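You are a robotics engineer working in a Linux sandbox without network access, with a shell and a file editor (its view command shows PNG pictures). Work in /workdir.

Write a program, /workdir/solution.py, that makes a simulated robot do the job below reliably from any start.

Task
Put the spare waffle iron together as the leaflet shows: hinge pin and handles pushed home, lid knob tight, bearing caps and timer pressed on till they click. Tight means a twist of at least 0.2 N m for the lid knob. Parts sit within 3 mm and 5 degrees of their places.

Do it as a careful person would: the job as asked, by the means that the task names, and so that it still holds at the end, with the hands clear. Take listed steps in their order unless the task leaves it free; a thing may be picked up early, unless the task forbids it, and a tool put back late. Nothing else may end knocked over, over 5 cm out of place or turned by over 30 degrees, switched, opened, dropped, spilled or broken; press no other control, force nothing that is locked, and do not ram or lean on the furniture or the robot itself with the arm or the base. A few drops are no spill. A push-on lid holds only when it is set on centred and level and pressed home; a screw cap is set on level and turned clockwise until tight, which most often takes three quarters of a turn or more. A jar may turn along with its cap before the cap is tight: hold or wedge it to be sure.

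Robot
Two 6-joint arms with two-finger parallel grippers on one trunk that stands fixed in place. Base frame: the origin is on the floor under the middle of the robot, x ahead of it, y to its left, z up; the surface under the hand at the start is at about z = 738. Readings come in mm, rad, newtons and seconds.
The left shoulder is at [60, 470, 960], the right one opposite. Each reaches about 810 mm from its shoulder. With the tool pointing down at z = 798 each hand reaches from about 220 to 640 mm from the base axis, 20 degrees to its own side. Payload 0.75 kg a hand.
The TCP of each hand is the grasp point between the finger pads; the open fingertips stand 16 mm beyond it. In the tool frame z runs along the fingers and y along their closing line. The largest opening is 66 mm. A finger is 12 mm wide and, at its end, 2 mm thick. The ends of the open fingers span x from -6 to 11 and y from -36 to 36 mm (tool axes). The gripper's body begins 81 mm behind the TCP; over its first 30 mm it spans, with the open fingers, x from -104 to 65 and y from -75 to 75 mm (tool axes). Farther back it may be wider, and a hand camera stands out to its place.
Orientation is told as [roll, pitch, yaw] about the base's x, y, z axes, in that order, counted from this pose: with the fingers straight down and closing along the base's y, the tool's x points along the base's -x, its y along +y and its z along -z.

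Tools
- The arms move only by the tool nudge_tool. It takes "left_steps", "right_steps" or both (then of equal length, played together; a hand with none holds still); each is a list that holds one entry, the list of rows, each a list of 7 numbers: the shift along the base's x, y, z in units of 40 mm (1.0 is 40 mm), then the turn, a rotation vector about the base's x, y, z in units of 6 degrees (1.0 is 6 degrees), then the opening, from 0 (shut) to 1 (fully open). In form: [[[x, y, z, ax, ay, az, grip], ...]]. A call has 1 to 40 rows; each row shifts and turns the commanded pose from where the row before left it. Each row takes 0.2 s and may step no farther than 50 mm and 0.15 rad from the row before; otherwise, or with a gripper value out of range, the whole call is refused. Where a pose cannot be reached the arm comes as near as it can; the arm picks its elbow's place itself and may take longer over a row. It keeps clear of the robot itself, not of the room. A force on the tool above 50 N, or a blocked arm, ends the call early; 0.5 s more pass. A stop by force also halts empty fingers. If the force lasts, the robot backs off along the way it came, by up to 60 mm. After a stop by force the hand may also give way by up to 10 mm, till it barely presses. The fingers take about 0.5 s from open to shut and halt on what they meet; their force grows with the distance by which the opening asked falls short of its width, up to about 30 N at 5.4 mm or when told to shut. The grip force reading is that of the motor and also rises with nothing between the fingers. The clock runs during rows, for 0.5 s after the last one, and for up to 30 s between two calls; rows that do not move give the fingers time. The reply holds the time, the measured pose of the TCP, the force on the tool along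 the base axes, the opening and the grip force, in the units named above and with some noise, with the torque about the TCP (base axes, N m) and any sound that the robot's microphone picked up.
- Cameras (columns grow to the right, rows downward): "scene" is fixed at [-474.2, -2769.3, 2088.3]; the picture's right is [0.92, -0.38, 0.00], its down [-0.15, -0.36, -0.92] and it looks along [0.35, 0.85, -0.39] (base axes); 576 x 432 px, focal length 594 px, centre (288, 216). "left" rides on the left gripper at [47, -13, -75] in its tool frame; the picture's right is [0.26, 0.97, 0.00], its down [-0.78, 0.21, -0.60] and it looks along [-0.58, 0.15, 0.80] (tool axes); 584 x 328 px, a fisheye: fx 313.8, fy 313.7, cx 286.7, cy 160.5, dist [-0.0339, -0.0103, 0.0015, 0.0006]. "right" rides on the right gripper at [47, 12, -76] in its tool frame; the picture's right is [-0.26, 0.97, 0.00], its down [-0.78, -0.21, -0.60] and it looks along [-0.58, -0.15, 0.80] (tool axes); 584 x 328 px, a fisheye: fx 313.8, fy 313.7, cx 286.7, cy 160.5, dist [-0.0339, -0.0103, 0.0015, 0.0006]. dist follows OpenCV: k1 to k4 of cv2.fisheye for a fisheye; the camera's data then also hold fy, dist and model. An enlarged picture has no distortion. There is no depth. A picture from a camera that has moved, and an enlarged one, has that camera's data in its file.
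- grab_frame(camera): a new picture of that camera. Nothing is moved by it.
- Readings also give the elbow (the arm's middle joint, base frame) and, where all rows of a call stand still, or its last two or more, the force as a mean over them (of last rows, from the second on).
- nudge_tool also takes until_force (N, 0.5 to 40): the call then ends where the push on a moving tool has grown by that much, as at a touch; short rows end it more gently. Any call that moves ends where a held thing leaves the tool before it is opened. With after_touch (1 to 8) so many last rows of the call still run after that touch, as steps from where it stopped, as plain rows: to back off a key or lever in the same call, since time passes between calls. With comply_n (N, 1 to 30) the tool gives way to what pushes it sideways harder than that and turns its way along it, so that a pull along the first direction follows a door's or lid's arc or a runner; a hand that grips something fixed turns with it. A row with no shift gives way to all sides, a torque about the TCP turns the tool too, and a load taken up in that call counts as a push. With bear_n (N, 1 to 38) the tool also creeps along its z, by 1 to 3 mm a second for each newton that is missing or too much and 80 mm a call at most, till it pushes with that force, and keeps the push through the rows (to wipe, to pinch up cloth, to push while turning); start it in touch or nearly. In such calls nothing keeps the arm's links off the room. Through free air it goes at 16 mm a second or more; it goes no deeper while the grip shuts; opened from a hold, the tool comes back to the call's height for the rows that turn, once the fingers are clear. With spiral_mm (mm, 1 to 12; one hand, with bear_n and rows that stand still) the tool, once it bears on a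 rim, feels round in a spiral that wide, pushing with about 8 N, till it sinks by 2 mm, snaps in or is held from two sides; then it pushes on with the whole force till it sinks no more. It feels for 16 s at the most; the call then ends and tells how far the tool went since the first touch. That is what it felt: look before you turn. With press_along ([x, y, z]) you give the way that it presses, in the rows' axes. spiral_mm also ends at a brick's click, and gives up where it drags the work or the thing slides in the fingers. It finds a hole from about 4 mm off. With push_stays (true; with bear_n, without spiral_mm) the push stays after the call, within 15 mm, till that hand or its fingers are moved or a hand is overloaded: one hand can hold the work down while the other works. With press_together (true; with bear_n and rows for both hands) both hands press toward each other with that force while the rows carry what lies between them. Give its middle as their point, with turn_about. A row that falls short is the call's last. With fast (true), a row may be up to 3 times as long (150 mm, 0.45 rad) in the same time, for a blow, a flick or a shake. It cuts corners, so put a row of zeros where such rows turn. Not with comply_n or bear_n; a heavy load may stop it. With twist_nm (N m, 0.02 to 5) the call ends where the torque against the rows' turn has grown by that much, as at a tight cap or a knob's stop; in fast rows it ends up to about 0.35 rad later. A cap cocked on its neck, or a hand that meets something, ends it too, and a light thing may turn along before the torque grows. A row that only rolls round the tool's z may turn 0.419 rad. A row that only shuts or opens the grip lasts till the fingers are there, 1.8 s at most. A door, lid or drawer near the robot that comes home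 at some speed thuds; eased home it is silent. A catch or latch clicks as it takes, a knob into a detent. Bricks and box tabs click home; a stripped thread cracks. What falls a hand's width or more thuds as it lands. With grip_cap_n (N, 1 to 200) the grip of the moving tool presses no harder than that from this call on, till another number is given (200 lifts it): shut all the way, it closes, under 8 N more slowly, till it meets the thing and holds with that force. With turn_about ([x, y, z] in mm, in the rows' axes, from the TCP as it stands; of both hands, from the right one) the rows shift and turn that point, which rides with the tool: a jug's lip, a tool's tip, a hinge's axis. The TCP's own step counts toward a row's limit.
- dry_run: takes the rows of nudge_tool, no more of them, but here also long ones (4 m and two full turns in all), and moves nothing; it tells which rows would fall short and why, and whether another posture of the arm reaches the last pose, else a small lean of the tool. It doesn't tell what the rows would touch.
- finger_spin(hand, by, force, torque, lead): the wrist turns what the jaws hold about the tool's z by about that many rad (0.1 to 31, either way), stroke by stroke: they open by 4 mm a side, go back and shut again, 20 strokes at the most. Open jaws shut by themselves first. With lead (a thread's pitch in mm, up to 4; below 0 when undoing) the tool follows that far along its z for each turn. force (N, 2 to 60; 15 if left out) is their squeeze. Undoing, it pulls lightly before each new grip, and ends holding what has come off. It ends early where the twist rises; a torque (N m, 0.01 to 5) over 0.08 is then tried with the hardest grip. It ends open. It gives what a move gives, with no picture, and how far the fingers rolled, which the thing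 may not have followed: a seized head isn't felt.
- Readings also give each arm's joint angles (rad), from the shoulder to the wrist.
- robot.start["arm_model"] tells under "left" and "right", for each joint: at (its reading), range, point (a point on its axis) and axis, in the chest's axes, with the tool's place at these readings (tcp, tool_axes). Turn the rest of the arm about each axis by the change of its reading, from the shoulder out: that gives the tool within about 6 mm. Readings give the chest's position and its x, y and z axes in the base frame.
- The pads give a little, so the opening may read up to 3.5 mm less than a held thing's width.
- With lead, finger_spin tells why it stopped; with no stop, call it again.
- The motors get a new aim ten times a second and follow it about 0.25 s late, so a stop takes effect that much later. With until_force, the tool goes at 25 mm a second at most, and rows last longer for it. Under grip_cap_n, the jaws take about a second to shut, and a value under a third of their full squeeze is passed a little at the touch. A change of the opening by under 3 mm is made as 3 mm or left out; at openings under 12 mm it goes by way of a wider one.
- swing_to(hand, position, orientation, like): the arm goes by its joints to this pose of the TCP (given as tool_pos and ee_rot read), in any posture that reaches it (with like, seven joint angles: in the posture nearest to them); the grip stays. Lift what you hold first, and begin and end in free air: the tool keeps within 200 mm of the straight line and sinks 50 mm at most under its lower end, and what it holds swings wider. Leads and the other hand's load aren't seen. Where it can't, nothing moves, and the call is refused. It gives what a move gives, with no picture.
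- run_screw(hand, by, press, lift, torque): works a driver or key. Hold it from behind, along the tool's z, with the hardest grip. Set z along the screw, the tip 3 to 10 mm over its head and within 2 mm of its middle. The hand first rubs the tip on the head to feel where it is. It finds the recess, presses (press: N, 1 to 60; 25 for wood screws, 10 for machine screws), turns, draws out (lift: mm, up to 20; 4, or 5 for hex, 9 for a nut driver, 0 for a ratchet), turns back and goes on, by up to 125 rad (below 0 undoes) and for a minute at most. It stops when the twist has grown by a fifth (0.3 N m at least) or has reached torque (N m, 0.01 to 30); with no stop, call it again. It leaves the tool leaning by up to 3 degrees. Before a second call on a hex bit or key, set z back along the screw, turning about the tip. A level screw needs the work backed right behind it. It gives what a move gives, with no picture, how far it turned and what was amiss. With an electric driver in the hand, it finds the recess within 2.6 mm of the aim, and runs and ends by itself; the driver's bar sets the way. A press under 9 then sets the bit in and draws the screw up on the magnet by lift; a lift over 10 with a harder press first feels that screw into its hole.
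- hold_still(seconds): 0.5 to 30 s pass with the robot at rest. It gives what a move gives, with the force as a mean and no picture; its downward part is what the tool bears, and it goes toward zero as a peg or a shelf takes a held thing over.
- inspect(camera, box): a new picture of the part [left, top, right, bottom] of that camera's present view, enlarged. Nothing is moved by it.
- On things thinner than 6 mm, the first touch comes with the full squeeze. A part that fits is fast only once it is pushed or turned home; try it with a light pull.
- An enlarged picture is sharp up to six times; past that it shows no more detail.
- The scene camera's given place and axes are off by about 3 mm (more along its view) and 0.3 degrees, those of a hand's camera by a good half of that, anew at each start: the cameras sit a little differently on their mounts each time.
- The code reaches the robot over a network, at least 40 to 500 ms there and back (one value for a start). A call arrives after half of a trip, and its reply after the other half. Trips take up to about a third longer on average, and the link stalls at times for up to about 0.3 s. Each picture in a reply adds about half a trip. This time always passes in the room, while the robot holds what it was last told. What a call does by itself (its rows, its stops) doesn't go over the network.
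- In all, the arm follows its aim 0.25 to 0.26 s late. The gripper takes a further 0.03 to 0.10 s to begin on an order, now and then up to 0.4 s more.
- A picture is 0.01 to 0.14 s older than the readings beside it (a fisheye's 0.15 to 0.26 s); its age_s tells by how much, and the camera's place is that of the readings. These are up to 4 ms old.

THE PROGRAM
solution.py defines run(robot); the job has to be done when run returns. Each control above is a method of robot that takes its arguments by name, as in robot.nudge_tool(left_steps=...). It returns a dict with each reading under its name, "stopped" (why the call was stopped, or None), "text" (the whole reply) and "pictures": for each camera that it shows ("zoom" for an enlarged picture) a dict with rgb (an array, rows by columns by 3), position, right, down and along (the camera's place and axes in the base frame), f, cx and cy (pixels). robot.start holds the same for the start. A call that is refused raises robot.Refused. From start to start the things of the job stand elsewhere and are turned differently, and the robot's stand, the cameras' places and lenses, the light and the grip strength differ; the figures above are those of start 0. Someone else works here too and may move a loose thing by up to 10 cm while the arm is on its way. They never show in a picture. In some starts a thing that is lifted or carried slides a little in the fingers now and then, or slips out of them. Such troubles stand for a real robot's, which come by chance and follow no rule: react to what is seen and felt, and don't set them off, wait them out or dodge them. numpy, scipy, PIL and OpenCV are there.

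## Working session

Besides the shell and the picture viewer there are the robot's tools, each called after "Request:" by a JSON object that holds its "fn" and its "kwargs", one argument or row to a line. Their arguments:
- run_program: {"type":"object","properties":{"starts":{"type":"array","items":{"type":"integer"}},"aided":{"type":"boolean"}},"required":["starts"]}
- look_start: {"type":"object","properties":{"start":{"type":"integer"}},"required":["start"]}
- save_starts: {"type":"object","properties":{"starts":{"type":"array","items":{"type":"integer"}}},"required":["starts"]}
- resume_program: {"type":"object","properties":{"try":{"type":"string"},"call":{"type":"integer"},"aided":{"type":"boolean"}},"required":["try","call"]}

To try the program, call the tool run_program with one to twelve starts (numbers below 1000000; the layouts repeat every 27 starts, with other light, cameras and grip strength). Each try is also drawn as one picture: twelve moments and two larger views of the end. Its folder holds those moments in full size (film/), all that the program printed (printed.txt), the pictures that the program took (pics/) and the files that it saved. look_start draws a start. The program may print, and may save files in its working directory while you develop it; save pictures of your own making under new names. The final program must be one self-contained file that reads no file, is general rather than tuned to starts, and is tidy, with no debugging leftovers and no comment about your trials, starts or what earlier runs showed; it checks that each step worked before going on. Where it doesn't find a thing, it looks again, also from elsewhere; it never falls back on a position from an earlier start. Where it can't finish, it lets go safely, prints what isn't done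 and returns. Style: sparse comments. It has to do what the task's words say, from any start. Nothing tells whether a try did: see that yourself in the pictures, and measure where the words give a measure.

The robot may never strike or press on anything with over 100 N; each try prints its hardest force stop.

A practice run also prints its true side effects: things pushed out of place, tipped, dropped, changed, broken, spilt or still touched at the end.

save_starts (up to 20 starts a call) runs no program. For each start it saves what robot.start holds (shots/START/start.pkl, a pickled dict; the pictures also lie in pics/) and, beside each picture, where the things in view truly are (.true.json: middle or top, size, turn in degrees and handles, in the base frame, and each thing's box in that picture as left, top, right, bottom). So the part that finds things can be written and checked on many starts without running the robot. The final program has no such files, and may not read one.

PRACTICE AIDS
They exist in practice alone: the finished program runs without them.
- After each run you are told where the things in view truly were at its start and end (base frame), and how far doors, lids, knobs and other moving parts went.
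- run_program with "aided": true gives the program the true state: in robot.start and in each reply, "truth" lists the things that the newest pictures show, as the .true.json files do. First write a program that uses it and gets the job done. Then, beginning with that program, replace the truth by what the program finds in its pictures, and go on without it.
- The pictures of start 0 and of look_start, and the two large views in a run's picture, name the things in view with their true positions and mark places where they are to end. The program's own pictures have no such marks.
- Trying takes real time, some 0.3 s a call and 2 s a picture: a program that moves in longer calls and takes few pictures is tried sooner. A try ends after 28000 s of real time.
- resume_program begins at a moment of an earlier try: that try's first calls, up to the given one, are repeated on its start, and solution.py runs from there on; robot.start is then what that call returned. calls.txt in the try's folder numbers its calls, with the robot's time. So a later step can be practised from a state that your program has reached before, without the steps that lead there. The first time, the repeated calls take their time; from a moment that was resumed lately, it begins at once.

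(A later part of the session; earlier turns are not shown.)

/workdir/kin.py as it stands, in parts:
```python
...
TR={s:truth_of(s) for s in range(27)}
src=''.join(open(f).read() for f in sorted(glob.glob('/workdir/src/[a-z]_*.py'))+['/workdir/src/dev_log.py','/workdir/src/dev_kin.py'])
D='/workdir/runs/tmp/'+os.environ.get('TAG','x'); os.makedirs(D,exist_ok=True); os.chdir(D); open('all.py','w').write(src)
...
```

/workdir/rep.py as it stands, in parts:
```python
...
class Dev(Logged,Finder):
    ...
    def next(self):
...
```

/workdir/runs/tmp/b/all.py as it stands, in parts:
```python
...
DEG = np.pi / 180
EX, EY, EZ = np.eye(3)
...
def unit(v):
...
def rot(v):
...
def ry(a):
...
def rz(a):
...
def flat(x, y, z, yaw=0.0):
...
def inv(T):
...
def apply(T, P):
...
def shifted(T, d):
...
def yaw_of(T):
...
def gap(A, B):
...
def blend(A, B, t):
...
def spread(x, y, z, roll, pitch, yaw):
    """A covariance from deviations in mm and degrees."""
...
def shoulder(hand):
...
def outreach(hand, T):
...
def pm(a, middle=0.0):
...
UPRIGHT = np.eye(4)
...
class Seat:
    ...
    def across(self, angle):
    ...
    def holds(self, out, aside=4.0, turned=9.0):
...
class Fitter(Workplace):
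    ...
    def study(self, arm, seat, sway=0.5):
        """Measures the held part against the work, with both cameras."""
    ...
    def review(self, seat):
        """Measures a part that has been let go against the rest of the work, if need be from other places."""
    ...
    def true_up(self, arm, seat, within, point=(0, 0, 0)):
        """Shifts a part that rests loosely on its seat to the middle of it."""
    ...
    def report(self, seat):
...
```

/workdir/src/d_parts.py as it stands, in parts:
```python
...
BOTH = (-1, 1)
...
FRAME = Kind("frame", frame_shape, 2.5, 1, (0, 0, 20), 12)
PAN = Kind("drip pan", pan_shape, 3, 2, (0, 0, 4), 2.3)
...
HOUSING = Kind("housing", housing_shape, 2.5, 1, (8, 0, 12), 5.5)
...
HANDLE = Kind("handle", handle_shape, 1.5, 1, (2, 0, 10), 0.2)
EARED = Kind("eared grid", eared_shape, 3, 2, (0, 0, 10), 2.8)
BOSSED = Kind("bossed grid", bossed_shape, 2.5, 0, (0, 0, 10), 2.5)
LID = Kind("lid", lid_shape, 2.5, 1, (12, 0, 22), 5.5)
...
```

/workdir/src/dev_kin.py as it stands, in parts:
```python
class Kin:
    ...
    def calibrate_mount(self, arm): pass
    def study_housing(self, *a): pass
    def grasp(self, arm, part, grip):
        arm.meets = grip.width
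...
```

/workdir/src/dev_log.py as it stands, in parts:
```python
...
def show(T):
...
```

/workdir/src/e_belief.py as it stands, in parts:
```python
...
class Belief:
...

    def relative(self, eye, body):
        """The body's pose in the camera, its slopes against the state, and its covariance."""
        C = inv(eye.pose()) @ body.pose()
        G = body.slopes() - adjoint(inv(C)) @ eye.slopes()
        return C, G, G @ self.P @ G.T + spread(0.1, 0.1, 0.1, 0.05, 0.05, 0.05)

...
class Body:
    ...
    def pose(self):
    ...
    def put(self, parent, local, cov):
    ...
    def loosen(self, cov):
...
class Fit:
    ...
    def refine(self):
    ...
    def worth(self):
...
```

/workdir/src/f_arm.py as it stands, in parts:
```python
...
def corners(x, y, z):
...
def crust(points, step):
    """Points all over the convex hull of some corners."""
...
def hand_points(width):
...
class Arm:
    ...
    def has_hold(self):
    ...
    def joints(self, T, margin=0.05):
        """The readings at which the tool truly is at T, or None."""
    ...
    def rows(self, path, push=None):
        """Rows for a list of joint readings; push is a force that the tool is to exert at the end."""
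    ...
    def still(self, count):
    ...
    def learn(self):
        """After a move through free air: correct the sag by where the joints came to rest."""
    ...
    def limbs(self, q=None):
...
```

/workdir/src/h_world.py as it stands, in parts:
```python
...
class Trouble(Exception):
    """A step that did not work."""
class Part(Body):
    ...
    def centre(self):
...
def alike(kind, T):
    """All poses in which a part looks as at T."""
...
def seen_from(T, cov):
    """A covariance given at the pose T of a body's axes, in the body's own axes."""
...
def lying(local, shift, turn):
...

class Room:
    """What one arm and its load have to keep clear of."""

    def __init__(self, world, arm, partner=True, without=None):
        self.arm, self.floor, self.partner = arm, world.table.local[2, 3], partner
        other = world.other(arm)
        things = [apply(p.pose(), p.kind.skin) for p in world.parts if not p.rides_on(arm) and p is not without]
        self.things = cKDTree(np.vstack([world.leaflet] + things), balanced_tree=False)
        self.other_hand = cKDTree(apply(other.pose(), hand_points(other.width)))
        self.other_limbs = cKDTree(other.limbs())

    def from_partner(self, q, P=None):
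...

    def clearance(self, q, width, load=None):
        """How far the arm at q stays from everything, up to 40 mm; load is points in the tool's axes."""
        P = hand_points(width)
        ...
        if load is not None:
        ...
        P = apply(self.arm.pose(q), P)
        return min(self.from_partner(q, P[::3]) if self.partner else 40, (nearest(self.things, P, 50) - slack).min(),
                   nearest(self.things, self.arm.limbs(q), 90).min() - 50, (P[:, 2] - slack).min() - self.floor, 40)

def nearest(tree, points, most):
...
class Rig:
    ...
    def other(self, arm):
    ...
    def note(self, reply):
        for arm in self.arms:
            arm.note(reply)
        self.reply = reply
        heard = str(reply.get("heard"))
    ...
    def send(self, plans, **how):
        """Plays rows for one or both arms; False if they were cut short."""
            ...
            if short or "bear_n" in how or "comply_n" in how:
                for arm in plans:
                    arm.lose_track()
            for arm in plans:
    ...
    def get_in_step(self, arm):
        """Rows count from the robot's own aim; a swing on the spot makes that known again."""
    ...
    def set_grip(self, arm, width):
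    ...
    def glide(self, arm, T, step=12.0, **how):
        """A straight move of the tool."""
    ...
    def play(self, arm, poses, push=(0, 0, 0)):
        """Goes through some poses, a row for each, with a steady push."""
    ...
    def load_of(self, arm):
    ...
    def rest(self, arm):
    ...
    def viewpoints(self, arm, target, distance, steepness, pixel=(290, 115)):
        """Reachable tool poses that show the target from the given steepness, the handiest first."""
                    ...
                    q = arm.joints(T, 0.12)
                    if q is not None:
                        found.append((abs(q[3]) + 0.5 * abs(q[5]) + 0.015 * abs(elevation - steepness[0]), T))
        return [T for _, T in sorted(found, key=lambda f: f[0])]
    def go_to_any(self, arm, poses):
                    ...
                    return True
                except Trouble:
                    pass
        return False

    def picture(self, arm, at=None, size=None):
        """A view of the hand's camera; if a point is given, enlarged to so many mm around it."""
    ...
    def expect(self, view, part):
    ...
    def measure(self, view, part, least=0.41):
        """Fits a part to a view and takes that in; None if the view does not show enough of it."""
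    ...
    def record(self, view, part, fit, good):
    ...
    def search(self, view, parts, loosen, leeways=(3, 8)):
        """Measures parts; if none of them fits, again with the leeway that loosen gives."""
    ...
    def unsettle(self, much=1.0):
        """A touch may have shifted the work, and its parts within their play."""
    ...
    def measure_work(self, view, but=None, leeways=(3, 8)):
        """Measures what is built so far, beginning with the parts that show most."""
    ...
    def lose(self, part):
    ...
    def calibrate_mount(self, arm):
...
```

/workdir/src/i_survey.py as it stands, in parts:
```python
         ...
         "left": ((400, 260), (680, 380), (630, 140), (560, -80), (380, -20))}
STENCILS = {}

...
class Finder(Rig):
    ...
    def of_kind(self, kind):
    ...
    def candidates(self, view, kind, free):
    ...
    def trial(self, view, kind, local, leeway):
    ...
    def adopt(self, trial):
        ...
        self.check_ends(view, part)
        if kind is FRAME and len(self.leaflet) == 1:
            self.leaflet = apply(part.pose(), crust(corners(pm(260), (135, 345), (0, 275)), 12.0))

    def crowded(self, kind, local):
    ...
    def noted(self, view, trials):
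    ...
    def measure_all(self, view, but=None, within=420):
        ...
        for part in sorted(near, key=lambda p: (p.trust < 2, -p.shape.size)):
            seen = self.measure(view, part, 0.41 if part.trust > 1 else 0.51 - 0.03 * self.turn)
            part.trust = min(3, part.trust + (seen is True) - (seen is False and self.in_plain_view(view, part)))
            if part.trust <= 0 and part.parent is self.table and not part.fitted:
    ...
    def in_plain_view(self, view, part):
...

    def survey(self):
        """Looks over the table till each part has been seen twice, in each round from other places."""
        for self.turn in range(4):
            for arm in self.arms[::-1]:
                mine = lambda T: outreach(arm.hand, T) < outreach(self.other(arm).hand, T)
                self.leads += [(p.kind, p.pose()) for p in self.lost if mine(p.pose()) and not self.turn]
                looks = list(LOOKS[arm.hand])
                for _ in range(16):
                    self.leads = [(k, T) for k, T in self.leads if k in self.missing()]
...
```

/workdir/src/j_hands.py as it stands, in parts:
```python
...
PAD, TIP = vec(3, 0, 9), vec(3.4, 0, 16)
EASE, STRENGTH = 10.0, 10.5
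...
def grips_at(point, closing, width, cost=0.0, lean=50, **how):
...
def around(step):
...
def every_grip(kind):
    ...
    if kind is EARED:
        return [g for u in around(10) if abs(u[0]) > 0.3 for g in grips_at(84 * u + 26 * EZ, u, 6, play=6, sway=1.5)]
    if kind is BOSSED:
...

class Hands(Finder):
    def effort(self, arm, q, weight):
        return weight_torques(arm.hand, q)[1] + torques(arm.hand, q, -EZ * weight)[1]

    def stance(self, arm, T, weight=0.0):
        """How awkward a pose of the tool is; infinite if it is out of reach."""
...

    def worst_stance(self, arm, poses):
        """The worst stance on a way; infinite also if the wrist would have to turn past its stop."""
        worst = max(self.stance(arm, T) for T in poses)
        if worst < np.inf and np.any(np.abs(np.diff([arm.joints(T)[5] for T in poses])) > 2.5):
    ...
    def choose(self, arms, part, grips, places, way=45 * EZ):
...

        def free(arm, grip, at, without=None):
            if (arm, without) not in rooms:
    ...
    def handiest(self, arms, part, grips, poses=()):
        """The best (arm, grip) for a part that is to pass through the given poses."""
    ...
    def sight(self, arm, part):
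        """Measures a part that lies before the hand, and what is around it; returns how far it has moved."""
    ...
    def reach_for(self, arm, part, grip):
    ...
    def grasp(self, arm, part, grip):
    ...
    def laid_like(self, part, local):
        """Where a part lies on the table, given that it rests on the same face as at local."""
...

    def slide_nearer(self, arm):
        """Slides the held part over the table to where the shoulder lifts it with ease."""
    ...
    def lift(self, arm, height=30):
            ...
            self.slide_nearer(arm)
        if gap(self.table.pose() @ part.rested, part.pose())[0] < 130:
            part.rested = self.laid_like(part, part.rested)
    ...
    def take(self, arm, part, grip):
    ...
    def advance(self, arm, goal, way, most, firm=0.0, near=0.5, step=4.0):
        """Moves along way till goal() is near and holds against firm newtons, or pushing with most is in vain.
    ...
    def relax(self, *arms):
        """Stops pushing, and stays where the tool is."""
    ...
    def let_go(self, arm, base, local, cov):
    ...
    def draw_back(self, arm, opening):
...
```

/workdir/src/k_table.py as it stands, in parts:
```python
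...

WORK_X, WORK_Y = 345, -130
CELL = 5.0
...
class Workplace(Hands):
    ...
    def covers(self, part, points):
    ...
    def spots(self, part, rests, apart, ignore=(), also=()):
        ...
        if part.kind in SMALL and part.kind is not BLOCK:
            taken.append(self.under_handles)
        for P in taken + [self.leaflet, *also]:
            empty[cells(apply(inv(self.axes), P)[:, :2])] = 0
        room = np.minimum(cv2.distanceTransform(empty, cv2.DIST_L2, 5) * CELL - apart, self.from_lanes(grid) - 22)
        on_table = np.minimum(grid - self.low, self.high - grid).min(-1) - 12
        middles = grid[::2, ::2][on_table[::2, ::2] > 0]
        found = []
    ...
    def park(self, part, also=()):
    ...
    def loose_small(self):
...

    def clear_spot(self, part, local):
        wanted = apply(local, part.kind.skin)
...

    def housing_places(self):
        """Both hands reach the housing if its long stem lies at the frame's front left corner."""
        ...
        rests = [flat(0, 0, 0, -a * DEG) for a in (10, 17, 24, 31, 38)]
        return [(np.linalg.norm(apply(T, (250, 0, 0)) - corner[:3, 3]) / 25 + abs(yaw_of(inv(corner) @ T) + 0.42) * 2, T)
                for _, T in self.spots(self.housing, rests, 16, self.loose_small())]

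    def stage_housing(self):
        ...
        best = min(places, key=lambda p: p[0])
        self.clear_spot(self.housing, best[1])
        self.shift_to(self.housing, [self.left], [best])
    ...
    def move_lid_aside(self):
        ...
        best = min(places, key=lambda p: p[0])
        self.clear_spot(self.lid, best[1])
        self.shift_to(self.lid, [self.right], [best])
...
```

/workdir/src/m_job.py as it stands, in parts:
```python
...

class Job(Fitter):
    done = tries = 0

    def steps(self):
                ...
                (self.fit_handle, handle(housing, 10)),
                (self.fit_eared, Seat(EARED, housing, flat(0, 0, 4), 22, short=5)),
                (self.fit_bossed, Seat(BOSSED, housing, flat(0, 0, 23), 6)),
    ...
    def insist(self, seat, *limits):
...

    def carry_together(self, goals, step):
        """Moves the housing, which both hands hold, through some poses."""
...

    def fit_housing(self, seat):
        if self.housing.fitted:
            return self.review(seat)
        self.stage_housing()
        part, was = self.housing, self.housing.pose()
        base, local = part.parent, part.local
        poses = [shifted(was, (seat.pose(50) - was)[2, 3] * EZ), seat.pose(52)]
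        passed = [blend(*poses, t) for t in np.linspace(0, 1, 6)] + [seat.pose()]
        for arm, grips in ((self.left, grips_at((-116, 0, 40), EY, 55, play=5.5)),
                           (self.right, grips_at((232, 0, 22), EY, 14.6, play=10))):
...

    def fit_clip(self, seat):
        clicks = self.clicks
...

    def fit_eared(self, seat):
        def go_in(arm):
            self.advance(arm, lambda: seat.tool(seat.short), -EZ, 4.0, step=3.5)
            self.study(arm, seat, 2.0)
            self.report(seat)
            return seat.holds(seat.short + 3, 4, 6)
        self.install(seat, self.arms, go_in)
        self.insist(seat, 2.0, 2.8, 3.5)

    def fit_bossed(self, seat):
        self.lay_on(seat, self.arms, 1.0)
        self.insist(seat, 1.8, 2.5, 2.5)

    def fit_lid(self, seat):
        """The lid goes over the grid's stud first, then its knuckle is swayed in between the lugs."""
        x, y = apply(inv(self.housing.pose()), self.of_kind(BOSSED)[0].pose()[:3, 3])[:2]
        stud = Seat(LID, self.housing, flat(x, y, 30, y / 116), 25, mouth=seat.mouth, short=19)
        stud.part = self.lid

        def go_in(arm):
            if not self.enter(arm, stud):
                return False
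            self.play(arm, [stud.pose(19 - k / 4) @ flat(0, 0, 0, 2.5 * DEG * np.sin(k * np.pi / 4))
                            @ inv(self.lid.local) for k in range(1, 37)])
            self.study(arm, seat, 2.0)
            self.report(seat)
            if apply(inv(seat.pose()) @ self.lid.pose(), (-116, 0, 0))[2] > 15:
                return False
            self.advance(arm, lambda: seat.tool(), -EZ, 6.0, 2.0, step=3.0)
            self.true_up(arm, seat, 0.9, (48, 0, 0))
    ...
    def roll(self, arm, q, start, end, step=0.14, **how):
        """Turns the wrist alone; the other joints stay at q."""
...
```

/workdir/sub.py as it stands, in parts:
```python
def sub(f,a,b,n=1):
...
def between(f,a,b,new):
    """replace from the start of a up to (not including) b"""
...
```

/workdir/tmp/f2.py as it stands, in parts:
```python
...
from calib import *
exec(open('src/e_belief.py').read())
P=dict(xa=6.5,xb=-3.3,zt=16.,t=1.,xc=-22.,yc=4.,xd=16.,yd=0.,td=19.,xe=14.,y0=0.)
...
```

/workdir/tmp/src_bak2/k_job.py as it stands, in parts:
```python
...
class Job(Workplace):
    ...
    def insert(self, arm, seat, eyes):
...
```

View /workdir/tmp/a.png

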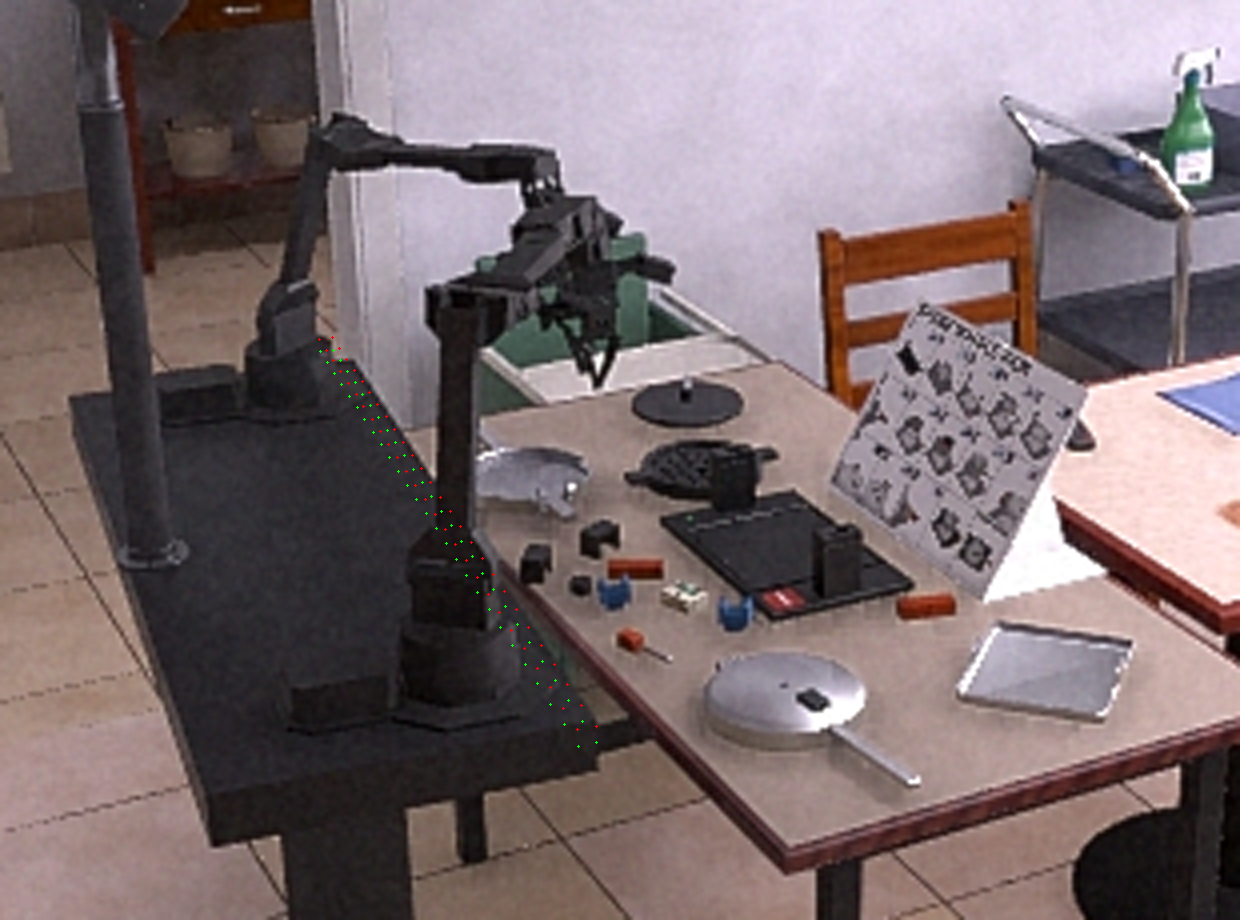

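```bash
cd /workdir && cp -r src tmp/src_bak5 && cat > tmp/p.py <<'E'
from sub import *
# ---- platform, rooms
sub('h_world.py','''class Room:
    """What one arm and its load have to keep clear of."""

    def __init__(self, world, arm, partner=True, without=None):''','''def from_platform(P):
    """Distances from the slab that carries the arms."""
    return np.linalg.norm(np.maximum(P[:, ::2] - (178, 838), 0), axis=1)


class Room:
    """What one arm and its load have to keep clear of."""

    def __init__(self, world, arm, partner=True, without=()):''')
sub('h_world.py',"and p is not without]","and p not in without]")
sub('h_world.py','''        return min(self.from_partner(q, P[::3]) if self.partner else 40, (nearest(self.things, P, 50) - slack).min(),
                   nearest(self.things, self.arm.limbs(q), 90).min() - 50, (P[:, 2] - slack).min() - self.floor, 40)''',
'''        apart = np.min([nearest(self.things, P, 50), P[:, 2] - self.floor, from_platform(P)], axis=0) - slack
        return min(self.from_partner(q, P[::3]) if self.partner else 40, apart.min(),
                   nearest(self.things, self.arm.limbs(q), 90).min() - 50, 40)''')
sub('h_world.py','''                    if q is not None:
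                        found.append((abs(q[3])''','''                    if q is not None and from_platform(np.linspace(target, target - R @ ray * distance, 20)).min() > 30:
                        found.append((abs(q[3])''')
sub('h_world.py','''            for arm in plans:
                if arm.held and "left the tool"''','''            for arm in self.arms:
                if arm.held and "left the tool"''')
sub('j_hands.py',"def free(arm, grip, at, without=None):","def free(arm, grip, at, *without):")
sub('j_hands.py','''        except Trouble:
            self.rest(self.other(arm))''','''        except Trouble:
            if arm.held and not arm.has_hold():
                raise
            self.rest(self.other(arm))''')
sub('j_hands.py','''    def worst_stance(self, arm, poses):''','''    def worst_stance(self, arm, poses, weight=0.0):''')
sub('j_hands.py',"worst = max(self.stance(arm, T) for T in poses)","worst = max(self.stance(arm, T, weight) for T in poses)")
sub('j_hands.py','''        return [g for u in around(10) if abs(u[0]) > 0.3 for g in grips_at(84 * u + 26 * EZ, u, 6, play=6, sway=1.5)]''',
'''        return [g for k in BOTH for g in grips_at((0, 106 * k, 15), EX, 28, lean=30, sway=2)] + [
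            g for u in around(10) if abs(u[0]) > 0.3
            for g in grips_at(84 * u + 26 * EZ, u, 6, 1.6 - abs(u[1]), 40, play=6, sway=2)]''')
sub('j_hands.py','''class Hands(Finder):
''','''class Hands(Finder):
    tries = 0

''')
between('j_hands.py','    def slide_nearer','        if gap(self.table.pose() @ part.rested','''    def slide_nearer(self, arm, ease):
        """Slides the held part over the table to where the shoulder lifts it with ease."""
        T, things, weight = arm.pose(), Room(self, arm).things, arm.held.kind.weight
        P = apply(T, np.vstack([self.load_of(arm), hand_points(arm.width)]))
        apart, inward = min(12, nearest(things, P, 20).min() - 1), unit((shoulder(arm.hand) - T[:3, 3]) * (1, 1, 0))
        found = [(max(self.effort(arm, arm.q, weight), ease), 0 * EZ)]
        for angle in np.arange(-60, 61, 15) * DEG:
            for far in range(10, 200, 10):
                shift = far * rz(angle) @ inward
                q = arm.joints(shifted(T, shift), 0.15)
                if q is None or nearest(things, P + shift, 20).min() < apart:
                    break
                found.append((max(self.effort(arm, q, weight), ease) + far / 500, shift))
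        shift = min(found, key=lambda f: f[0])[1]
        if any(shift):
            self.glide(arm, shifted(T, shift), 5)

    def lift(self, arm, height=30):
        part, ease = arm.held, EASE - 0.4 * min(self.tries, 3)
        if part.pose()[2, 3] < self.table.pose()[2, 3] + 8 and self.effort(arm, arm.q, part.kind.weight) > ease:
            self.slide_nearer(arm, ease)
''')
sub('d_parts.py','(0, 0, 10), 2.8)','(0, 0, 10), 3.2)')
# ---- bearings
sub('e_belief.py','''    def relative(self, eye, body):''','''    def snapshot(self):
        return self.P.copy(), {node: {k: v for k, v in vars(node).items() if k in ("local", "errors")} for node in self.nodes}

    def restore(self, snapshot):
        self.P, self.nodes = snapshot[0].copy(), list(snapshot[1])
        for node in self.nodes:
            vars(node).update(snapshot[1][node])

    def relative(self, eye, body):''')
sub('i_survey.py','''STENCILS = {}''','''MIDDLES = ((600, -150), (660, -230), (560, -60), (700, -80), (500, -260), (450, -100), (600, 80), (600, -400))
STENCILS = {}''')
sub('i_survey.py','''        if kind is FRAME and len(self.leaflet) == 1:
            self.leaflet = apply(part.pose(), crust(corners(pm(260), (135, 345), (0, 275)), 12.0))
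''','')
sub('i_survey.py','''            seen = self.measure(view, part, 0.41 if part.trust > 1 else 0.51 - 0.03 * self.turn)
''','''            if part.trust < 2 and not self.in_plain_view(view, part):
                continue
            seen = self.measure(view, part, 0.41 if part.trust > 1 else 0.51 - 0.03 * self.turn)
''')
sub('i_survey.py','''    def survey(self):''','''    def spot_frame(self, view):
        trials = [self.trial(view, FRAME, T, 5.0) for _, poses in self.candidates(view, FRAME, view.free) for T in poses]
        self.noted(view, trials)
        best = max(trials, key=lambda t: t.rank, default=None)
        if best is None or not best.good:
            return False
        if self.parts:
            fit = self.expect(view, self.parts[0])
            fit.C = best.fit.C
            self.belief.take(view.arm.eye, self.parts[0], fit.refine())
            self.record(view, self.parts[0], fit, True)
            return fit.strain < 25
        self.adopt(best)
        return True

    def view_frame(self, arm, wrists):
        """Measures the frame with the wrist turned in some ways; returns how often that worked."""
        frame, seen = self.parts[0], 0
        for wrist in wrists:
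            self.leaflet = apply(frame.pose(), crust(corners(pm(260), (135, 345), (0, 275)), 12.0))
            poses = [T for far in (400, 480) for T in self.viewpoints(arm, frame.centre(), far, (60, 70, 50, 40))]
            if self.go_to_any(arm, sorted(poses, key=lambda T: np.abs(arm.joints(T)[3::2] - wrist).sum())):
                seen += bool(self.measure(self.picture(arm), frame, 0.5))
        return seen

    def get_bearings(self, arm):
        """A hand's camera points some degrees off at first; views of the frame from several sides tell how far."""
        before, parts = self.belief.snapshot(), list(self.parts)
        for k, spot in enumerate(MIDDLES):
            self.turn = k // 3
            at = parts[0].centre() + (*np.subtract(spot, MIDDLES[0]) / 3, 0) if parts else apply(self.table.pose(), (*spot, 0))
            if self.go_to_any(arm, self.viewpoints(arm, at, 450, np.roll((70, 60, 50, 40), -self.turn), (290, 120))):
                if self.spot_frame(self.picture(arm)) and self.view_frame(arm, ((0.5, 1), (-0.5, -1), (0, 0))) > 1:
                    self.parts[0].trust = 3
                    return
            self.belief.restore(before)
            self.parts = list(parts)
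        raise Trouble("the frame is not found")

    def survey(self):''')
sub('m_job.py','''        for arm in self.arms:
            self.calibrate_mount(arm)
''','''        for arm in self.arms[::-1]:
            self.calibrate_mount(arm)
            self.get_bearings(arm)
            self.rest(arm)
''')
# ---- table
sub('k_table.py',"WORK_X, WORK_Y = 345, -130","WORK_X, WORK_Y = 372, -130")
sub('k_table.py','''            taken.append(self.under_handles)
''','''            taken.append(self.under_handles)
        for pan in self.of_kind(PAN):
            if pan is not part and pan.parent is self.table:
                inward = unit((shoulder("right") - pan.centre()) * (1, 1, 0))
                taken.append(apply(pan.pose(), PAN.skin) + inward * np.clip(outreach("right", pan.pose()) - 590, 0, 110))
''')
between('k_table.py','    def clear_spot','    def housing_places','''    def clear_spot(self, wanted):
        for p in self.loose_small():
            if self.covers(p, wanted):
                self.park(p, [wanted])

''')
sub('k_table.py',"self.clear_spot(self.housing, best[1])","self.clear_spot(apply(best[1], HOUSING.skin))")
sub('k_table.py',"self.clear_spot(self.lid, best[1])","self.clear_spot(apply(best[1], LID.skin))")
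sub('k_table.py','''        return [(np.linalg.norm(apply(T, (250, 0, 0)) - corner[:3, 3]) / 25 + abs(yaw_of(inv(corner) @ T) + 0.42) * 2, T)
                for''','''        return [(np.linalg.norm(apply(T, (250, 0, 0)) - corner[:3, 3]) / 25 + abs(yaw_of(inv(corner) @ T) + 0.42) * 2
                 + max(0, 280 - apply(T, (232, 0, 0))[0]) / 8, T)
                for''')
# ---- job
sub('m_job.py','''class Job(Fitter):
    done = tries = 0''','''class Job(Pair):
    done = 0''')
sub('m_job.py',"22, short=5)),","22, short=7)),")
between('m_job.py','    def carry_together','    def fit_clip','''    def fit_housing(self, seat):
        if not seat.part.fitted:
            self.stage_housing()
            self.bring_by_both(seat, self.left)
            self.release_by_both(seat.part, seat.base, seat.local)
        self.review(seat)
        self.insist(seat, 2.5)

''')
between('m_job.py','    def fit_eared','    def fit_bossed','''    def fit_eared(self, seat):
        """Both hands bring the grid into the housing; then the right one sways its ears into the notches."""
        part, arm = seat.part, self.right
        if not part.fitted:
            self.stage_eared(seat)
            self.bring_by_both(seat, arm)
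            self.left.held, self.left.borne = None, 0.0
            self.relax(self.left)
            self.draw_back(self.left, self.left.hold.opening)
            try:
                self.sway_in(arm, seat)
            finally:
                self.release_by_both(part, seat.base, seat.local)
        self.review(seat)
        self.insist(seat, 2.0, 2.8, 1.8)

    def sway_in(self, arm, seat):
        part, held = seat.part, inv(seat.part.local)
        ear = apply(held, PAD)
        for k in range(4):
            self.advance(arm, lambda: seat.pose() @ held, -EZ, 4.0, 2.0, step=3.0)
            self.study(arm, seat, 1.5)
            self.report(seat)
            if seat.holds(1.8, 4, 1.8):
                return self.true_up(arm, seat, 1.3)
            self.play(arm, [seat.pose(-1) @ pose(ear + 2.5 * np.sin(a / 3) * EX, rz((1.5 + k) * DEG * np.sin(a)))
                            @ pose(-ear) @ held for a in np.arange(1, 37) * np.pi / 6], -2 * EZ)

''')
open('src/l_pair.py','w').write('''

# ---------------------------------------------------------------- parts that take both hands

OVER = 56
BOTH_GRIPS = {HOUSING: (grips_at((-116, 0, 40), EY, 55, play=5.5), grips_at((232, 0, 22), EY, 14.6, play=10)),
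              EARED: ([g for g in every_grip(EARED) if apply(g.T, PAD)[1] > 35],
                      [g for g in every_grip(EARED) if apply(g.T, PAD)[1] < -100])}


def passing(poses, step):
    """The poses on a way through the given ones."""
    found = []
    for A, B in zip(poses, poses[1:]):
        far, turned = gap(A, B)
        n = int(max(far, 300 * turned) / step) + 1
        found += [blend(A, B, (k + 1) / n) for k in range(n)]
    return found


def level_with(T, B):
    return shifted(T, (B - T)[2, 3] * EZ)


class Pair(Fitter):
    def plan_both(self, seat, start, rooms):
        """The handiest (cost, left grip, right grip) to bring a part from start to its seat, or None."""
        way = [start, level_with(start, seat.pose(OVER))]
        way += passing([way[1], seat.pose(OVER)], 110) + [seat.pose(seat.short)]
        options = []
        for arm, room, grips in list(zip(self.arms, rooms, BOTH_GRIPS[seat.kind]))[::-1]:
            options.insert(0, [])
            rated = [(g.cost + self.worst_stance(arm, [T @ g.T for T in way], seat.kind.weight / 2), g) for g in grips]
            for cost, g in sorted(rated, key=lambda r: r[0]):
                if cost < np.inf and len(options[0]) < 5 and arm.joints(start @ g.T @ pose(-55 * EZ)) is not None:
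                    spare = [room.clearance(arm.joints(T @ g.T), g.opening) for T in (start, seat.pose(seat.short + 3))]
                    if min(spare) > 0.5:
                        options[0].append((cost + max(0, 6 - spare[0]) / 6, g, apply(g.T, hand_points(g.opening))))
            if not options[0]:
                return None
        pairs = [(a + b, left, right) for a, left, P in options[0] for b, right, Q in options[1]
                 if nearest(cKDTree(P), Q, 50).min() > 48]
        return min(pairs, key=lambda p: p[0], default=None)

    def plan_slide(self, part, goal, room):
        """A grip and the stops by which the left hand draws a part over the table to goal, or None."""
        arm, start = self.left, part.pose()
        goal = min(alike(part.kind, goal), key=lambda T: gap(T, start)[1])
        rated = [(g.cost + self.worst_stance(arm, [start @ g.T @ pose(-55 * EZ), start @ g.T, goal @ g.T]), g)
                 for g in every_grip(part.kind)]
        apart = min(10, nearest(room.things, apply(start, part.kind.coarse), 20).min() - 1)
        for cost, grip in sorted(rated, key=lambda r: r[0])[:40]:
            for aside in ((x, y, 0) for y in (0, 25, 50) for x in (80, 160, 240) if cost < np.inf):
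                stops = [pose(goal[:3, 3] + aside, start[:3, :3]), goal]
                poses = passing([start] + stops, 25)
                path = [arm.joints(T @ grip.T) for T in poses]
                if all(q is not None and room.clearance(q, grip.opening) > 3
                       and nearest(room.things, apply(T, part.kind.coarse), 20).min() > apart for q, T in zip(path, poses)):
                    return grip, stops
        return None

    def slide(self, arm, part, grip, stops):
        self.reach_for(arm, part, grip)
        self.grasp(arm, part, grip)
        arm.borne, arm.borne_at, arm.touching = part.kind.weight / 2, PAD, None
        try:
            for T in passing([part.pose()] + stops, 90):
                self.glide(arm, shifted(T, 5 * EZ) @ inv(part.local), 8)
            arm.touching = self.table
            self.advance(arm, lambda: stops[-1] @ inv(part.local), -EZ, 4.0, 2.0)
        finally:
            local = self.laid_like(part, UPRIGHT)
            self.let_go(arm, self.table, local, lying(local, 2.0, 2.0))
        self.sight(arm, part)

    def stage_eared(self, seat):
        """Draws the grid to the frame's front left corner, where the right hand gets at one of its ears."""
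        part = seat.part
        for _ in range(3):
            if part.pose()[:2, 1] @ (part.centre() - shoulder("right"))[:2] < 0:
                part.put(part.parent, part.local @ flat(0, 0, 0, np.pi), spread(1.5, 1.5, 0.5, 0.3, 0.3, 1.5))
            plan = self.plan_both(seat, part.pose(), [Room(self, arm, False, [part]) for arm in self.arms])
            if part.parent is not self.table or plan is not None:
                return
            rooms = [Room(self, arm, False, [part] + self.loose_small()) for arm in self.arms]
            corner, rated = apply(self.frame.local, (-270, -20, 0)), []
            for turn in (25, 40, 55):
                spots = self.spots(part, [flat(0, 0, 0, turn * DEG)], 14, self.loose_small())
                for _, T in sorted(spots, key=lambda s: np.linalg.norm(s[1][:3, 3] - corner))[:30:3]:
                    plan = self.plan_both(seat, self.table.pose() @ T, rooms)
                    rated += [(plan[0], self.table.pose() @ T)] if plan else []
            slides = (self.plan_slide(part, T, rooms[0]) for _, T in sorted(rated, key=lambda r: r[0]))
            grip, stops = next(filter(None, slides), (None, None))
            if grip is None:
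                break
            swept = [apply(T, EARED.coarse) for T in passing([part.pose()] + stops, 25)]
            self.clear_spot(np.vstack(swept + [apply(stops[-1], 1.25 * EARED.coarse)]))
            self.slide(self.left, part, grip, stops)
        raise Trouble("no room for both hands at the eared grid")

    def holders(self, part):
        return [arm for arm in self.arms if arm.held is part and arm.has_hold()]

    def carry(self, part, goals, step):
        """Moves a part through some poses with the hands that hold it."""
        arms, now, helper = self.holders(part), part.pose(), self.other(part.parent)
        poses = passing([now] + goals, step)
        paths = {arm: [arm.joints(T @ inv(now) @ arm.pose(), 0.0) for T in poses] for arm in arms}
        if any(q is None for path in paths.values() for q in path):
            raise Trouble(f"the hands do not reach with the {part.kind.name}")
        pad = lambda arm: apply(inv(part.pose()) @ arm.pose(), PAD)
        pivot, was = pad(part.parent), pad(helper)
        for arm in arms:
            self.get_in_step(arm)
        if not self.send({arm: arm.rows(path) + arm.still(2) for arm, path in paths.items()}):
            raise Trouble(f"the hands were stopped with the {part.kind.name}")
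        for arm in arms:
            if arm.touching is None:
                arm.learn()
        if helper in arms:
            turn = np.cross(unit(was - pivot), unit(pad(helper) - pivot))
            part.local = part.local @ pose(pivot, rot(turn)) @ pose(-pivot)

    def study_by_both(self, part, much=1.0):
        if len(self.holders(part)) < 2:
            raise Trouble(f"the {part.kind.name} slipped out")
        pivot = pose(apply(inv(part.local), PAD))
        doubt = lambda k: part.loosen(seen_from(pivot, spread(0.8, 0.6, 0.8, 1.0, 0.5, 0.3) * k * k))
        doubt(much)
        for arm in self.arms:
            view = self.picture(arm)
            self.search(view, [part], doubt)
            self.measure_work(view)

    def lower_by_both(self, seat):
        part = seat.part
        for k in range(4):
            for out in (12, 5, 3):
                self.study_by_both(part)
                self.carry(part, [seat.pose(seat.depth + out)], 4)
            for arm in self.arms:
                arm.touching = seat.base
            for out in [*range(seat.depth, int(seat.short) - 1, -3)] + [-2] * (not seat.short):
                sway = [shifted(seat.pose(out + 2), 0.8 * k * seat.across(a)) for a in range(7) if k and out > 3]
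                self.carry(part, sway + [seat.pose(out)], 2)
            self.unsettle()
            self.study_by_both(part)
            self.report(seat)
            if seat.out() < 1.5 * seat.short + 2.5 and seat.turned() < 4:
                return
            self.carry(part, [seat.pose(seat.depth + 12)], 4)
            for arm in self.arms:
                arm.touching = None
        raise Trouble(f"the {part.kind.name} does not go in")

    def share_load(self, part):
        levers = [np.linalg.norm(apply(part.pose(), part.kind.centre) - arm.pose()[:3, 3]) for arm in self.arms]
        for arm, lever in zip(self.arms, levers[::-1]):
            arm.held, arm.slipped, arm.touching = part, False, None
            arm.borne, arm.borne_at = part.kind.weight * lever / sum(levers), PAD

    def bring_by_both(self, seat, lead):
        """Lifts a part over the posts and lowers it into its seat; lead is the hand with the firmer grip."""
        part, start = seat.part, (seat.part.parent, seat.part.local)
        plan = self.plan_both(seat, part.pose(), [Room(self, arm, False, [part]) for arm in self.arms])
        if plan is None:
            raise Trouble(f"the hands do not both get at the {part.kind.name}")
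        for arm, arm.hold in zip(self.arms, plan[1:]):
            self.reach_for(arm, part, arm.hold)
        for arm in self.arms:
            arm.grip = 0.0
        self.send({arm: arm.still(5) for arm in self.arms})
        part.put(lead, inv(lead.pose()) @ part.pose(), spread(1, 1, 0.5, 1, 0.5, 0.5))
        self.share_load(part)
        try:
            if len(self.holders(part)) < 2:
                raise Trouble(f"the fingers missed the {part.kind.name}")
            self.carry(part, [shifted(part.pose(), 25 * EZ)], 5)
            self.study_by_both(part, 2)
            self.carry(part, [level_with(start[0].pose() @ start[1], seat.pose(OVER)), seat.pose(OVER)], 11)
            self.lower_by_both(seat)
        except Trouble:
            self.bring_down(seat, start)
            raise

    def bring_down(self, seat, start):
        """Ends a carry that has gone wrong: back at its start if that can be, else where the part is."""
        part, ends = seat.part, [start, (seat.base, seat.local)]
        holders, over_start = self.holders(part), level_with(start[0].pose() @ start[1], seat.pose(OVER))
        below = [end for end in ends if np.linalg.norm((end[0].pose() @ end[1] - part.pose())[:2, 3]) < 20]
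        end = None
        try:
            if len(holders) == 1:
                part.put(holders[0], inv(holders[0].pose()) @ part.pose(), spread(1, 1, 1, 1, 1, 1))
                self.leave(self.other(holders[0]))
                if not below:
                    self.catch_again(part, holders[0])
            if len(self.holders(part)) == 2 and not (below and below[0] is start):
                self.carry(part, [level_with(part.pose(), over_start), over_start], 8)
                below = [start]
            if holders:
                self.carry(part, [below[0][0].pose() @ below[0][1]], 5)
                end = below[0]
        finally:
            if end is None:
                for arm in self.holders(part):
                    self.advance(arm, lambda: level_with(arm.pose(), shifted(self.table.pose(), 30 * EZ)), -EZ, 3.0, step=8.0)
            self.release_by_both(part, *(end or (self.table, self.laid_like(part, UPRIGHT))))
            if end is None:
                self.lose(part)

    def catch_again(self, part, holder):
        """Takes hold again of the end that has slipped from one hand, and lifts it as it was."""
        arm, level, held, fits = self.other(holder), part.pose(), part.local, []
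        holder.touching = part
        views = [self.picture(eye) for eye in self.arms]
        for angle in np.arange(-48, 49, 4) * DEG:
            local = pose(PAD, ry(angle)) @ pose(-PAD) @ held
            cov = seen_from(inv(local) @ pose(PAD), spread(2, 1, 2, 2, 2.5, 2))
            part.put(holder, local, cov)
            if part.centre()[2] < apply(level, part.shape.middle)[2] + 1:
                found = [self.expect(view, part).best(self.belief.dice) for view in views]
                fits.append((sum(max(0, f.worth() - 0.35) * min(f.shown, 120) for f in found), local, cov))
        part.put(holder, *max(fits, key=lambda f: f[0])[1:])
        if not any([self.measure(view, part) for view in views]):
            raise Trouble(f"the {part.kind.name} hangs out of sight")
        _, arm.hold = self.handiest([arm], part, BOTH_GRIPS[part.kind][self.arms.index(arm)], [level])
        self.reach_for(arm, part, arm.hold)
        self.set_grip(arm, 0)
        self.share_load(part)
        if not arm.has_hold():
            raise Trouble(f"the fingers missed the {part.kind.name}")
        self.carry(part, [level], 5)

    def leave(self, arm):
        arm.held, arm.borne = None, 0.0
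        self.get_in_step(arm)
        self.relax(arm)
        self.draw_back(arm, arm.hold.opening)

    def release_by_both(self, part, base, local):
        arms = [arm for arm in self.arms if arm.held is part]
        part.put(base, local, spread(2, 2, 2, 2, 1, 1))
        part.fitted = base is not self.table
        for arm in arms:
            arm.borne, arm.held, arm.touching = 0.0, None, part
            self.get_in_step(arm)
        self.relax(*arms)
        for arm in arms:
            arm.grip = arm.hold.opening / 66
        self.send({arm: arm.still(4) for arm in arms})
        for arm in arms:
            self.draw_back(arm, arm.hold.opening)
''')
sub('m_job.py','''            self.left.held, self.left.borne = None, 0.0
            self.relax(self.left)
            self.draw_back(self.left, self.left.hold.opening)
''','''            self.leave(self.left)
''')
sub('dev_kin.py',"    def study_housing(self, *a): pass\n","""    def study_by_both(self, *a): pass
    def bring_by_both(self, seat, lead):
        plan = self.plan_both(seat, seat.part.pose(), [Room(self, arm, False, [seat.part]) for arm in self.arms])
        if plan:
            for arm, g in zip(self.arms, plan[1:]): arm.meets = g.width
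            print('   both', seat.kind.name, show(seat.part.pose()), 'cost %.2f' % plan[0], *[(apply(g.T, PAD)[:2].round(), int(np.arccos(-g.T[2, 2] * .99999) / DEG), 'cam', g.T[:2, 0].round(1), round(Room(self, a, False, [seat.part]).clearance(a.joints(seat.part.pose() @ g.T), g.opening))) for a, g in zip(self.arms, plan[1:])])
        super().bring_by_both(seat, lead)
""")
E
PYTHONPATH=. python tmp/p.py && ./kin2.sh "[0,9]" "[2,4]" 2>&1 | sed 's/array//g'
```

```text
   trouble housing the hands do not both get at the housing
   trouble housing the hands do not both get at the housing
   trouble housing the hands do not both get at the housing
   trouble housing the hands do not both get at the housing
   trouble housing the hands do not both get at the housing
0 15 housing: the hands do not both get at the housing calls 250 pics 79 cpu 32 [ 372.63 -135.95]
   both housing (391.9 344.1 736.0 | 0.0 0.0 -119.0) cost 2.13 (([-116.,    0.]), 20, 'cam', ([0.9, 0. ]), 32) (([232.,   0.]), 30, 'cam', ([0.9, 0. ]), 2)
   both eared grid (377.9 184.7 736.0 | 0.0 0.0 -40.0) cost 2.48 (([-64.,  54.]), 30, 'cam', ([0.6, 0.7]), 11) (([   0., -106.]), 30, 'cam', ([ 0. , -0.9]), 6)
9 15 ok calls 706 pics 214 cpu 57 [ 372. -130.]
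   both housing (384.8 284.0 744.0 | 0.0 0.0 -115.0) cost 1.21 (([-116.,    0.]), 20, 'cam', ([0.9, 0. ]), 32) (([232.,   0.]), 30, 'cam', ([0.9, 0. ]), 7)
   both eared grid (352.7 164.5 744.0 | 0.0 0.0 -36.0) cost 2.43 (([-64.,  54.]), 30, 'cam', ([-0.6, -0.7]), 17) (([   0., -106.]), 30, 'cam', ([ 0. , -0.9]), 6)
2 15 ok calls 707 pics 212 cpu 73 [ 372. -130.]
   both housing (428.0 286.0 744.0 | 0.0 0.0 -114.0) cost 1.38 (([-116.,    0.]), 30, 'cam', ([-0.9,  0. ]), 31) (([232.,   0.]), 20, 'cam', ([0.9, 0. ]), 5)
   both eared grid (418.0 166.0 744.0 | 0.0 0.0 -50.0) cost 2.62 (([-64.,  54.]), 40, 'cam', ([0.5, 0.6]), 18) (([   0., -106.]), 30, 'cam', ([ 0. , -0.9]), 6)
4 15 ok calls 714 pics 219 cpu 138 [ 424.02 -130.  ]
0 attempt do_step do_step fit_housing bring_by_both bring_by_both attempt do_step do_step fit_housing bring_by_both bring_by_both attempt do_step do_step fit_housing bring_by_both bring_by_both attempt do_step do_step fit_housing bring_by_both bring_by_both attempt do_step do_step fit_housing bring_by_both bring_by_both assemble attempt do_step do_step fit_housing bring_by_both bring_by_both |  step housing
```

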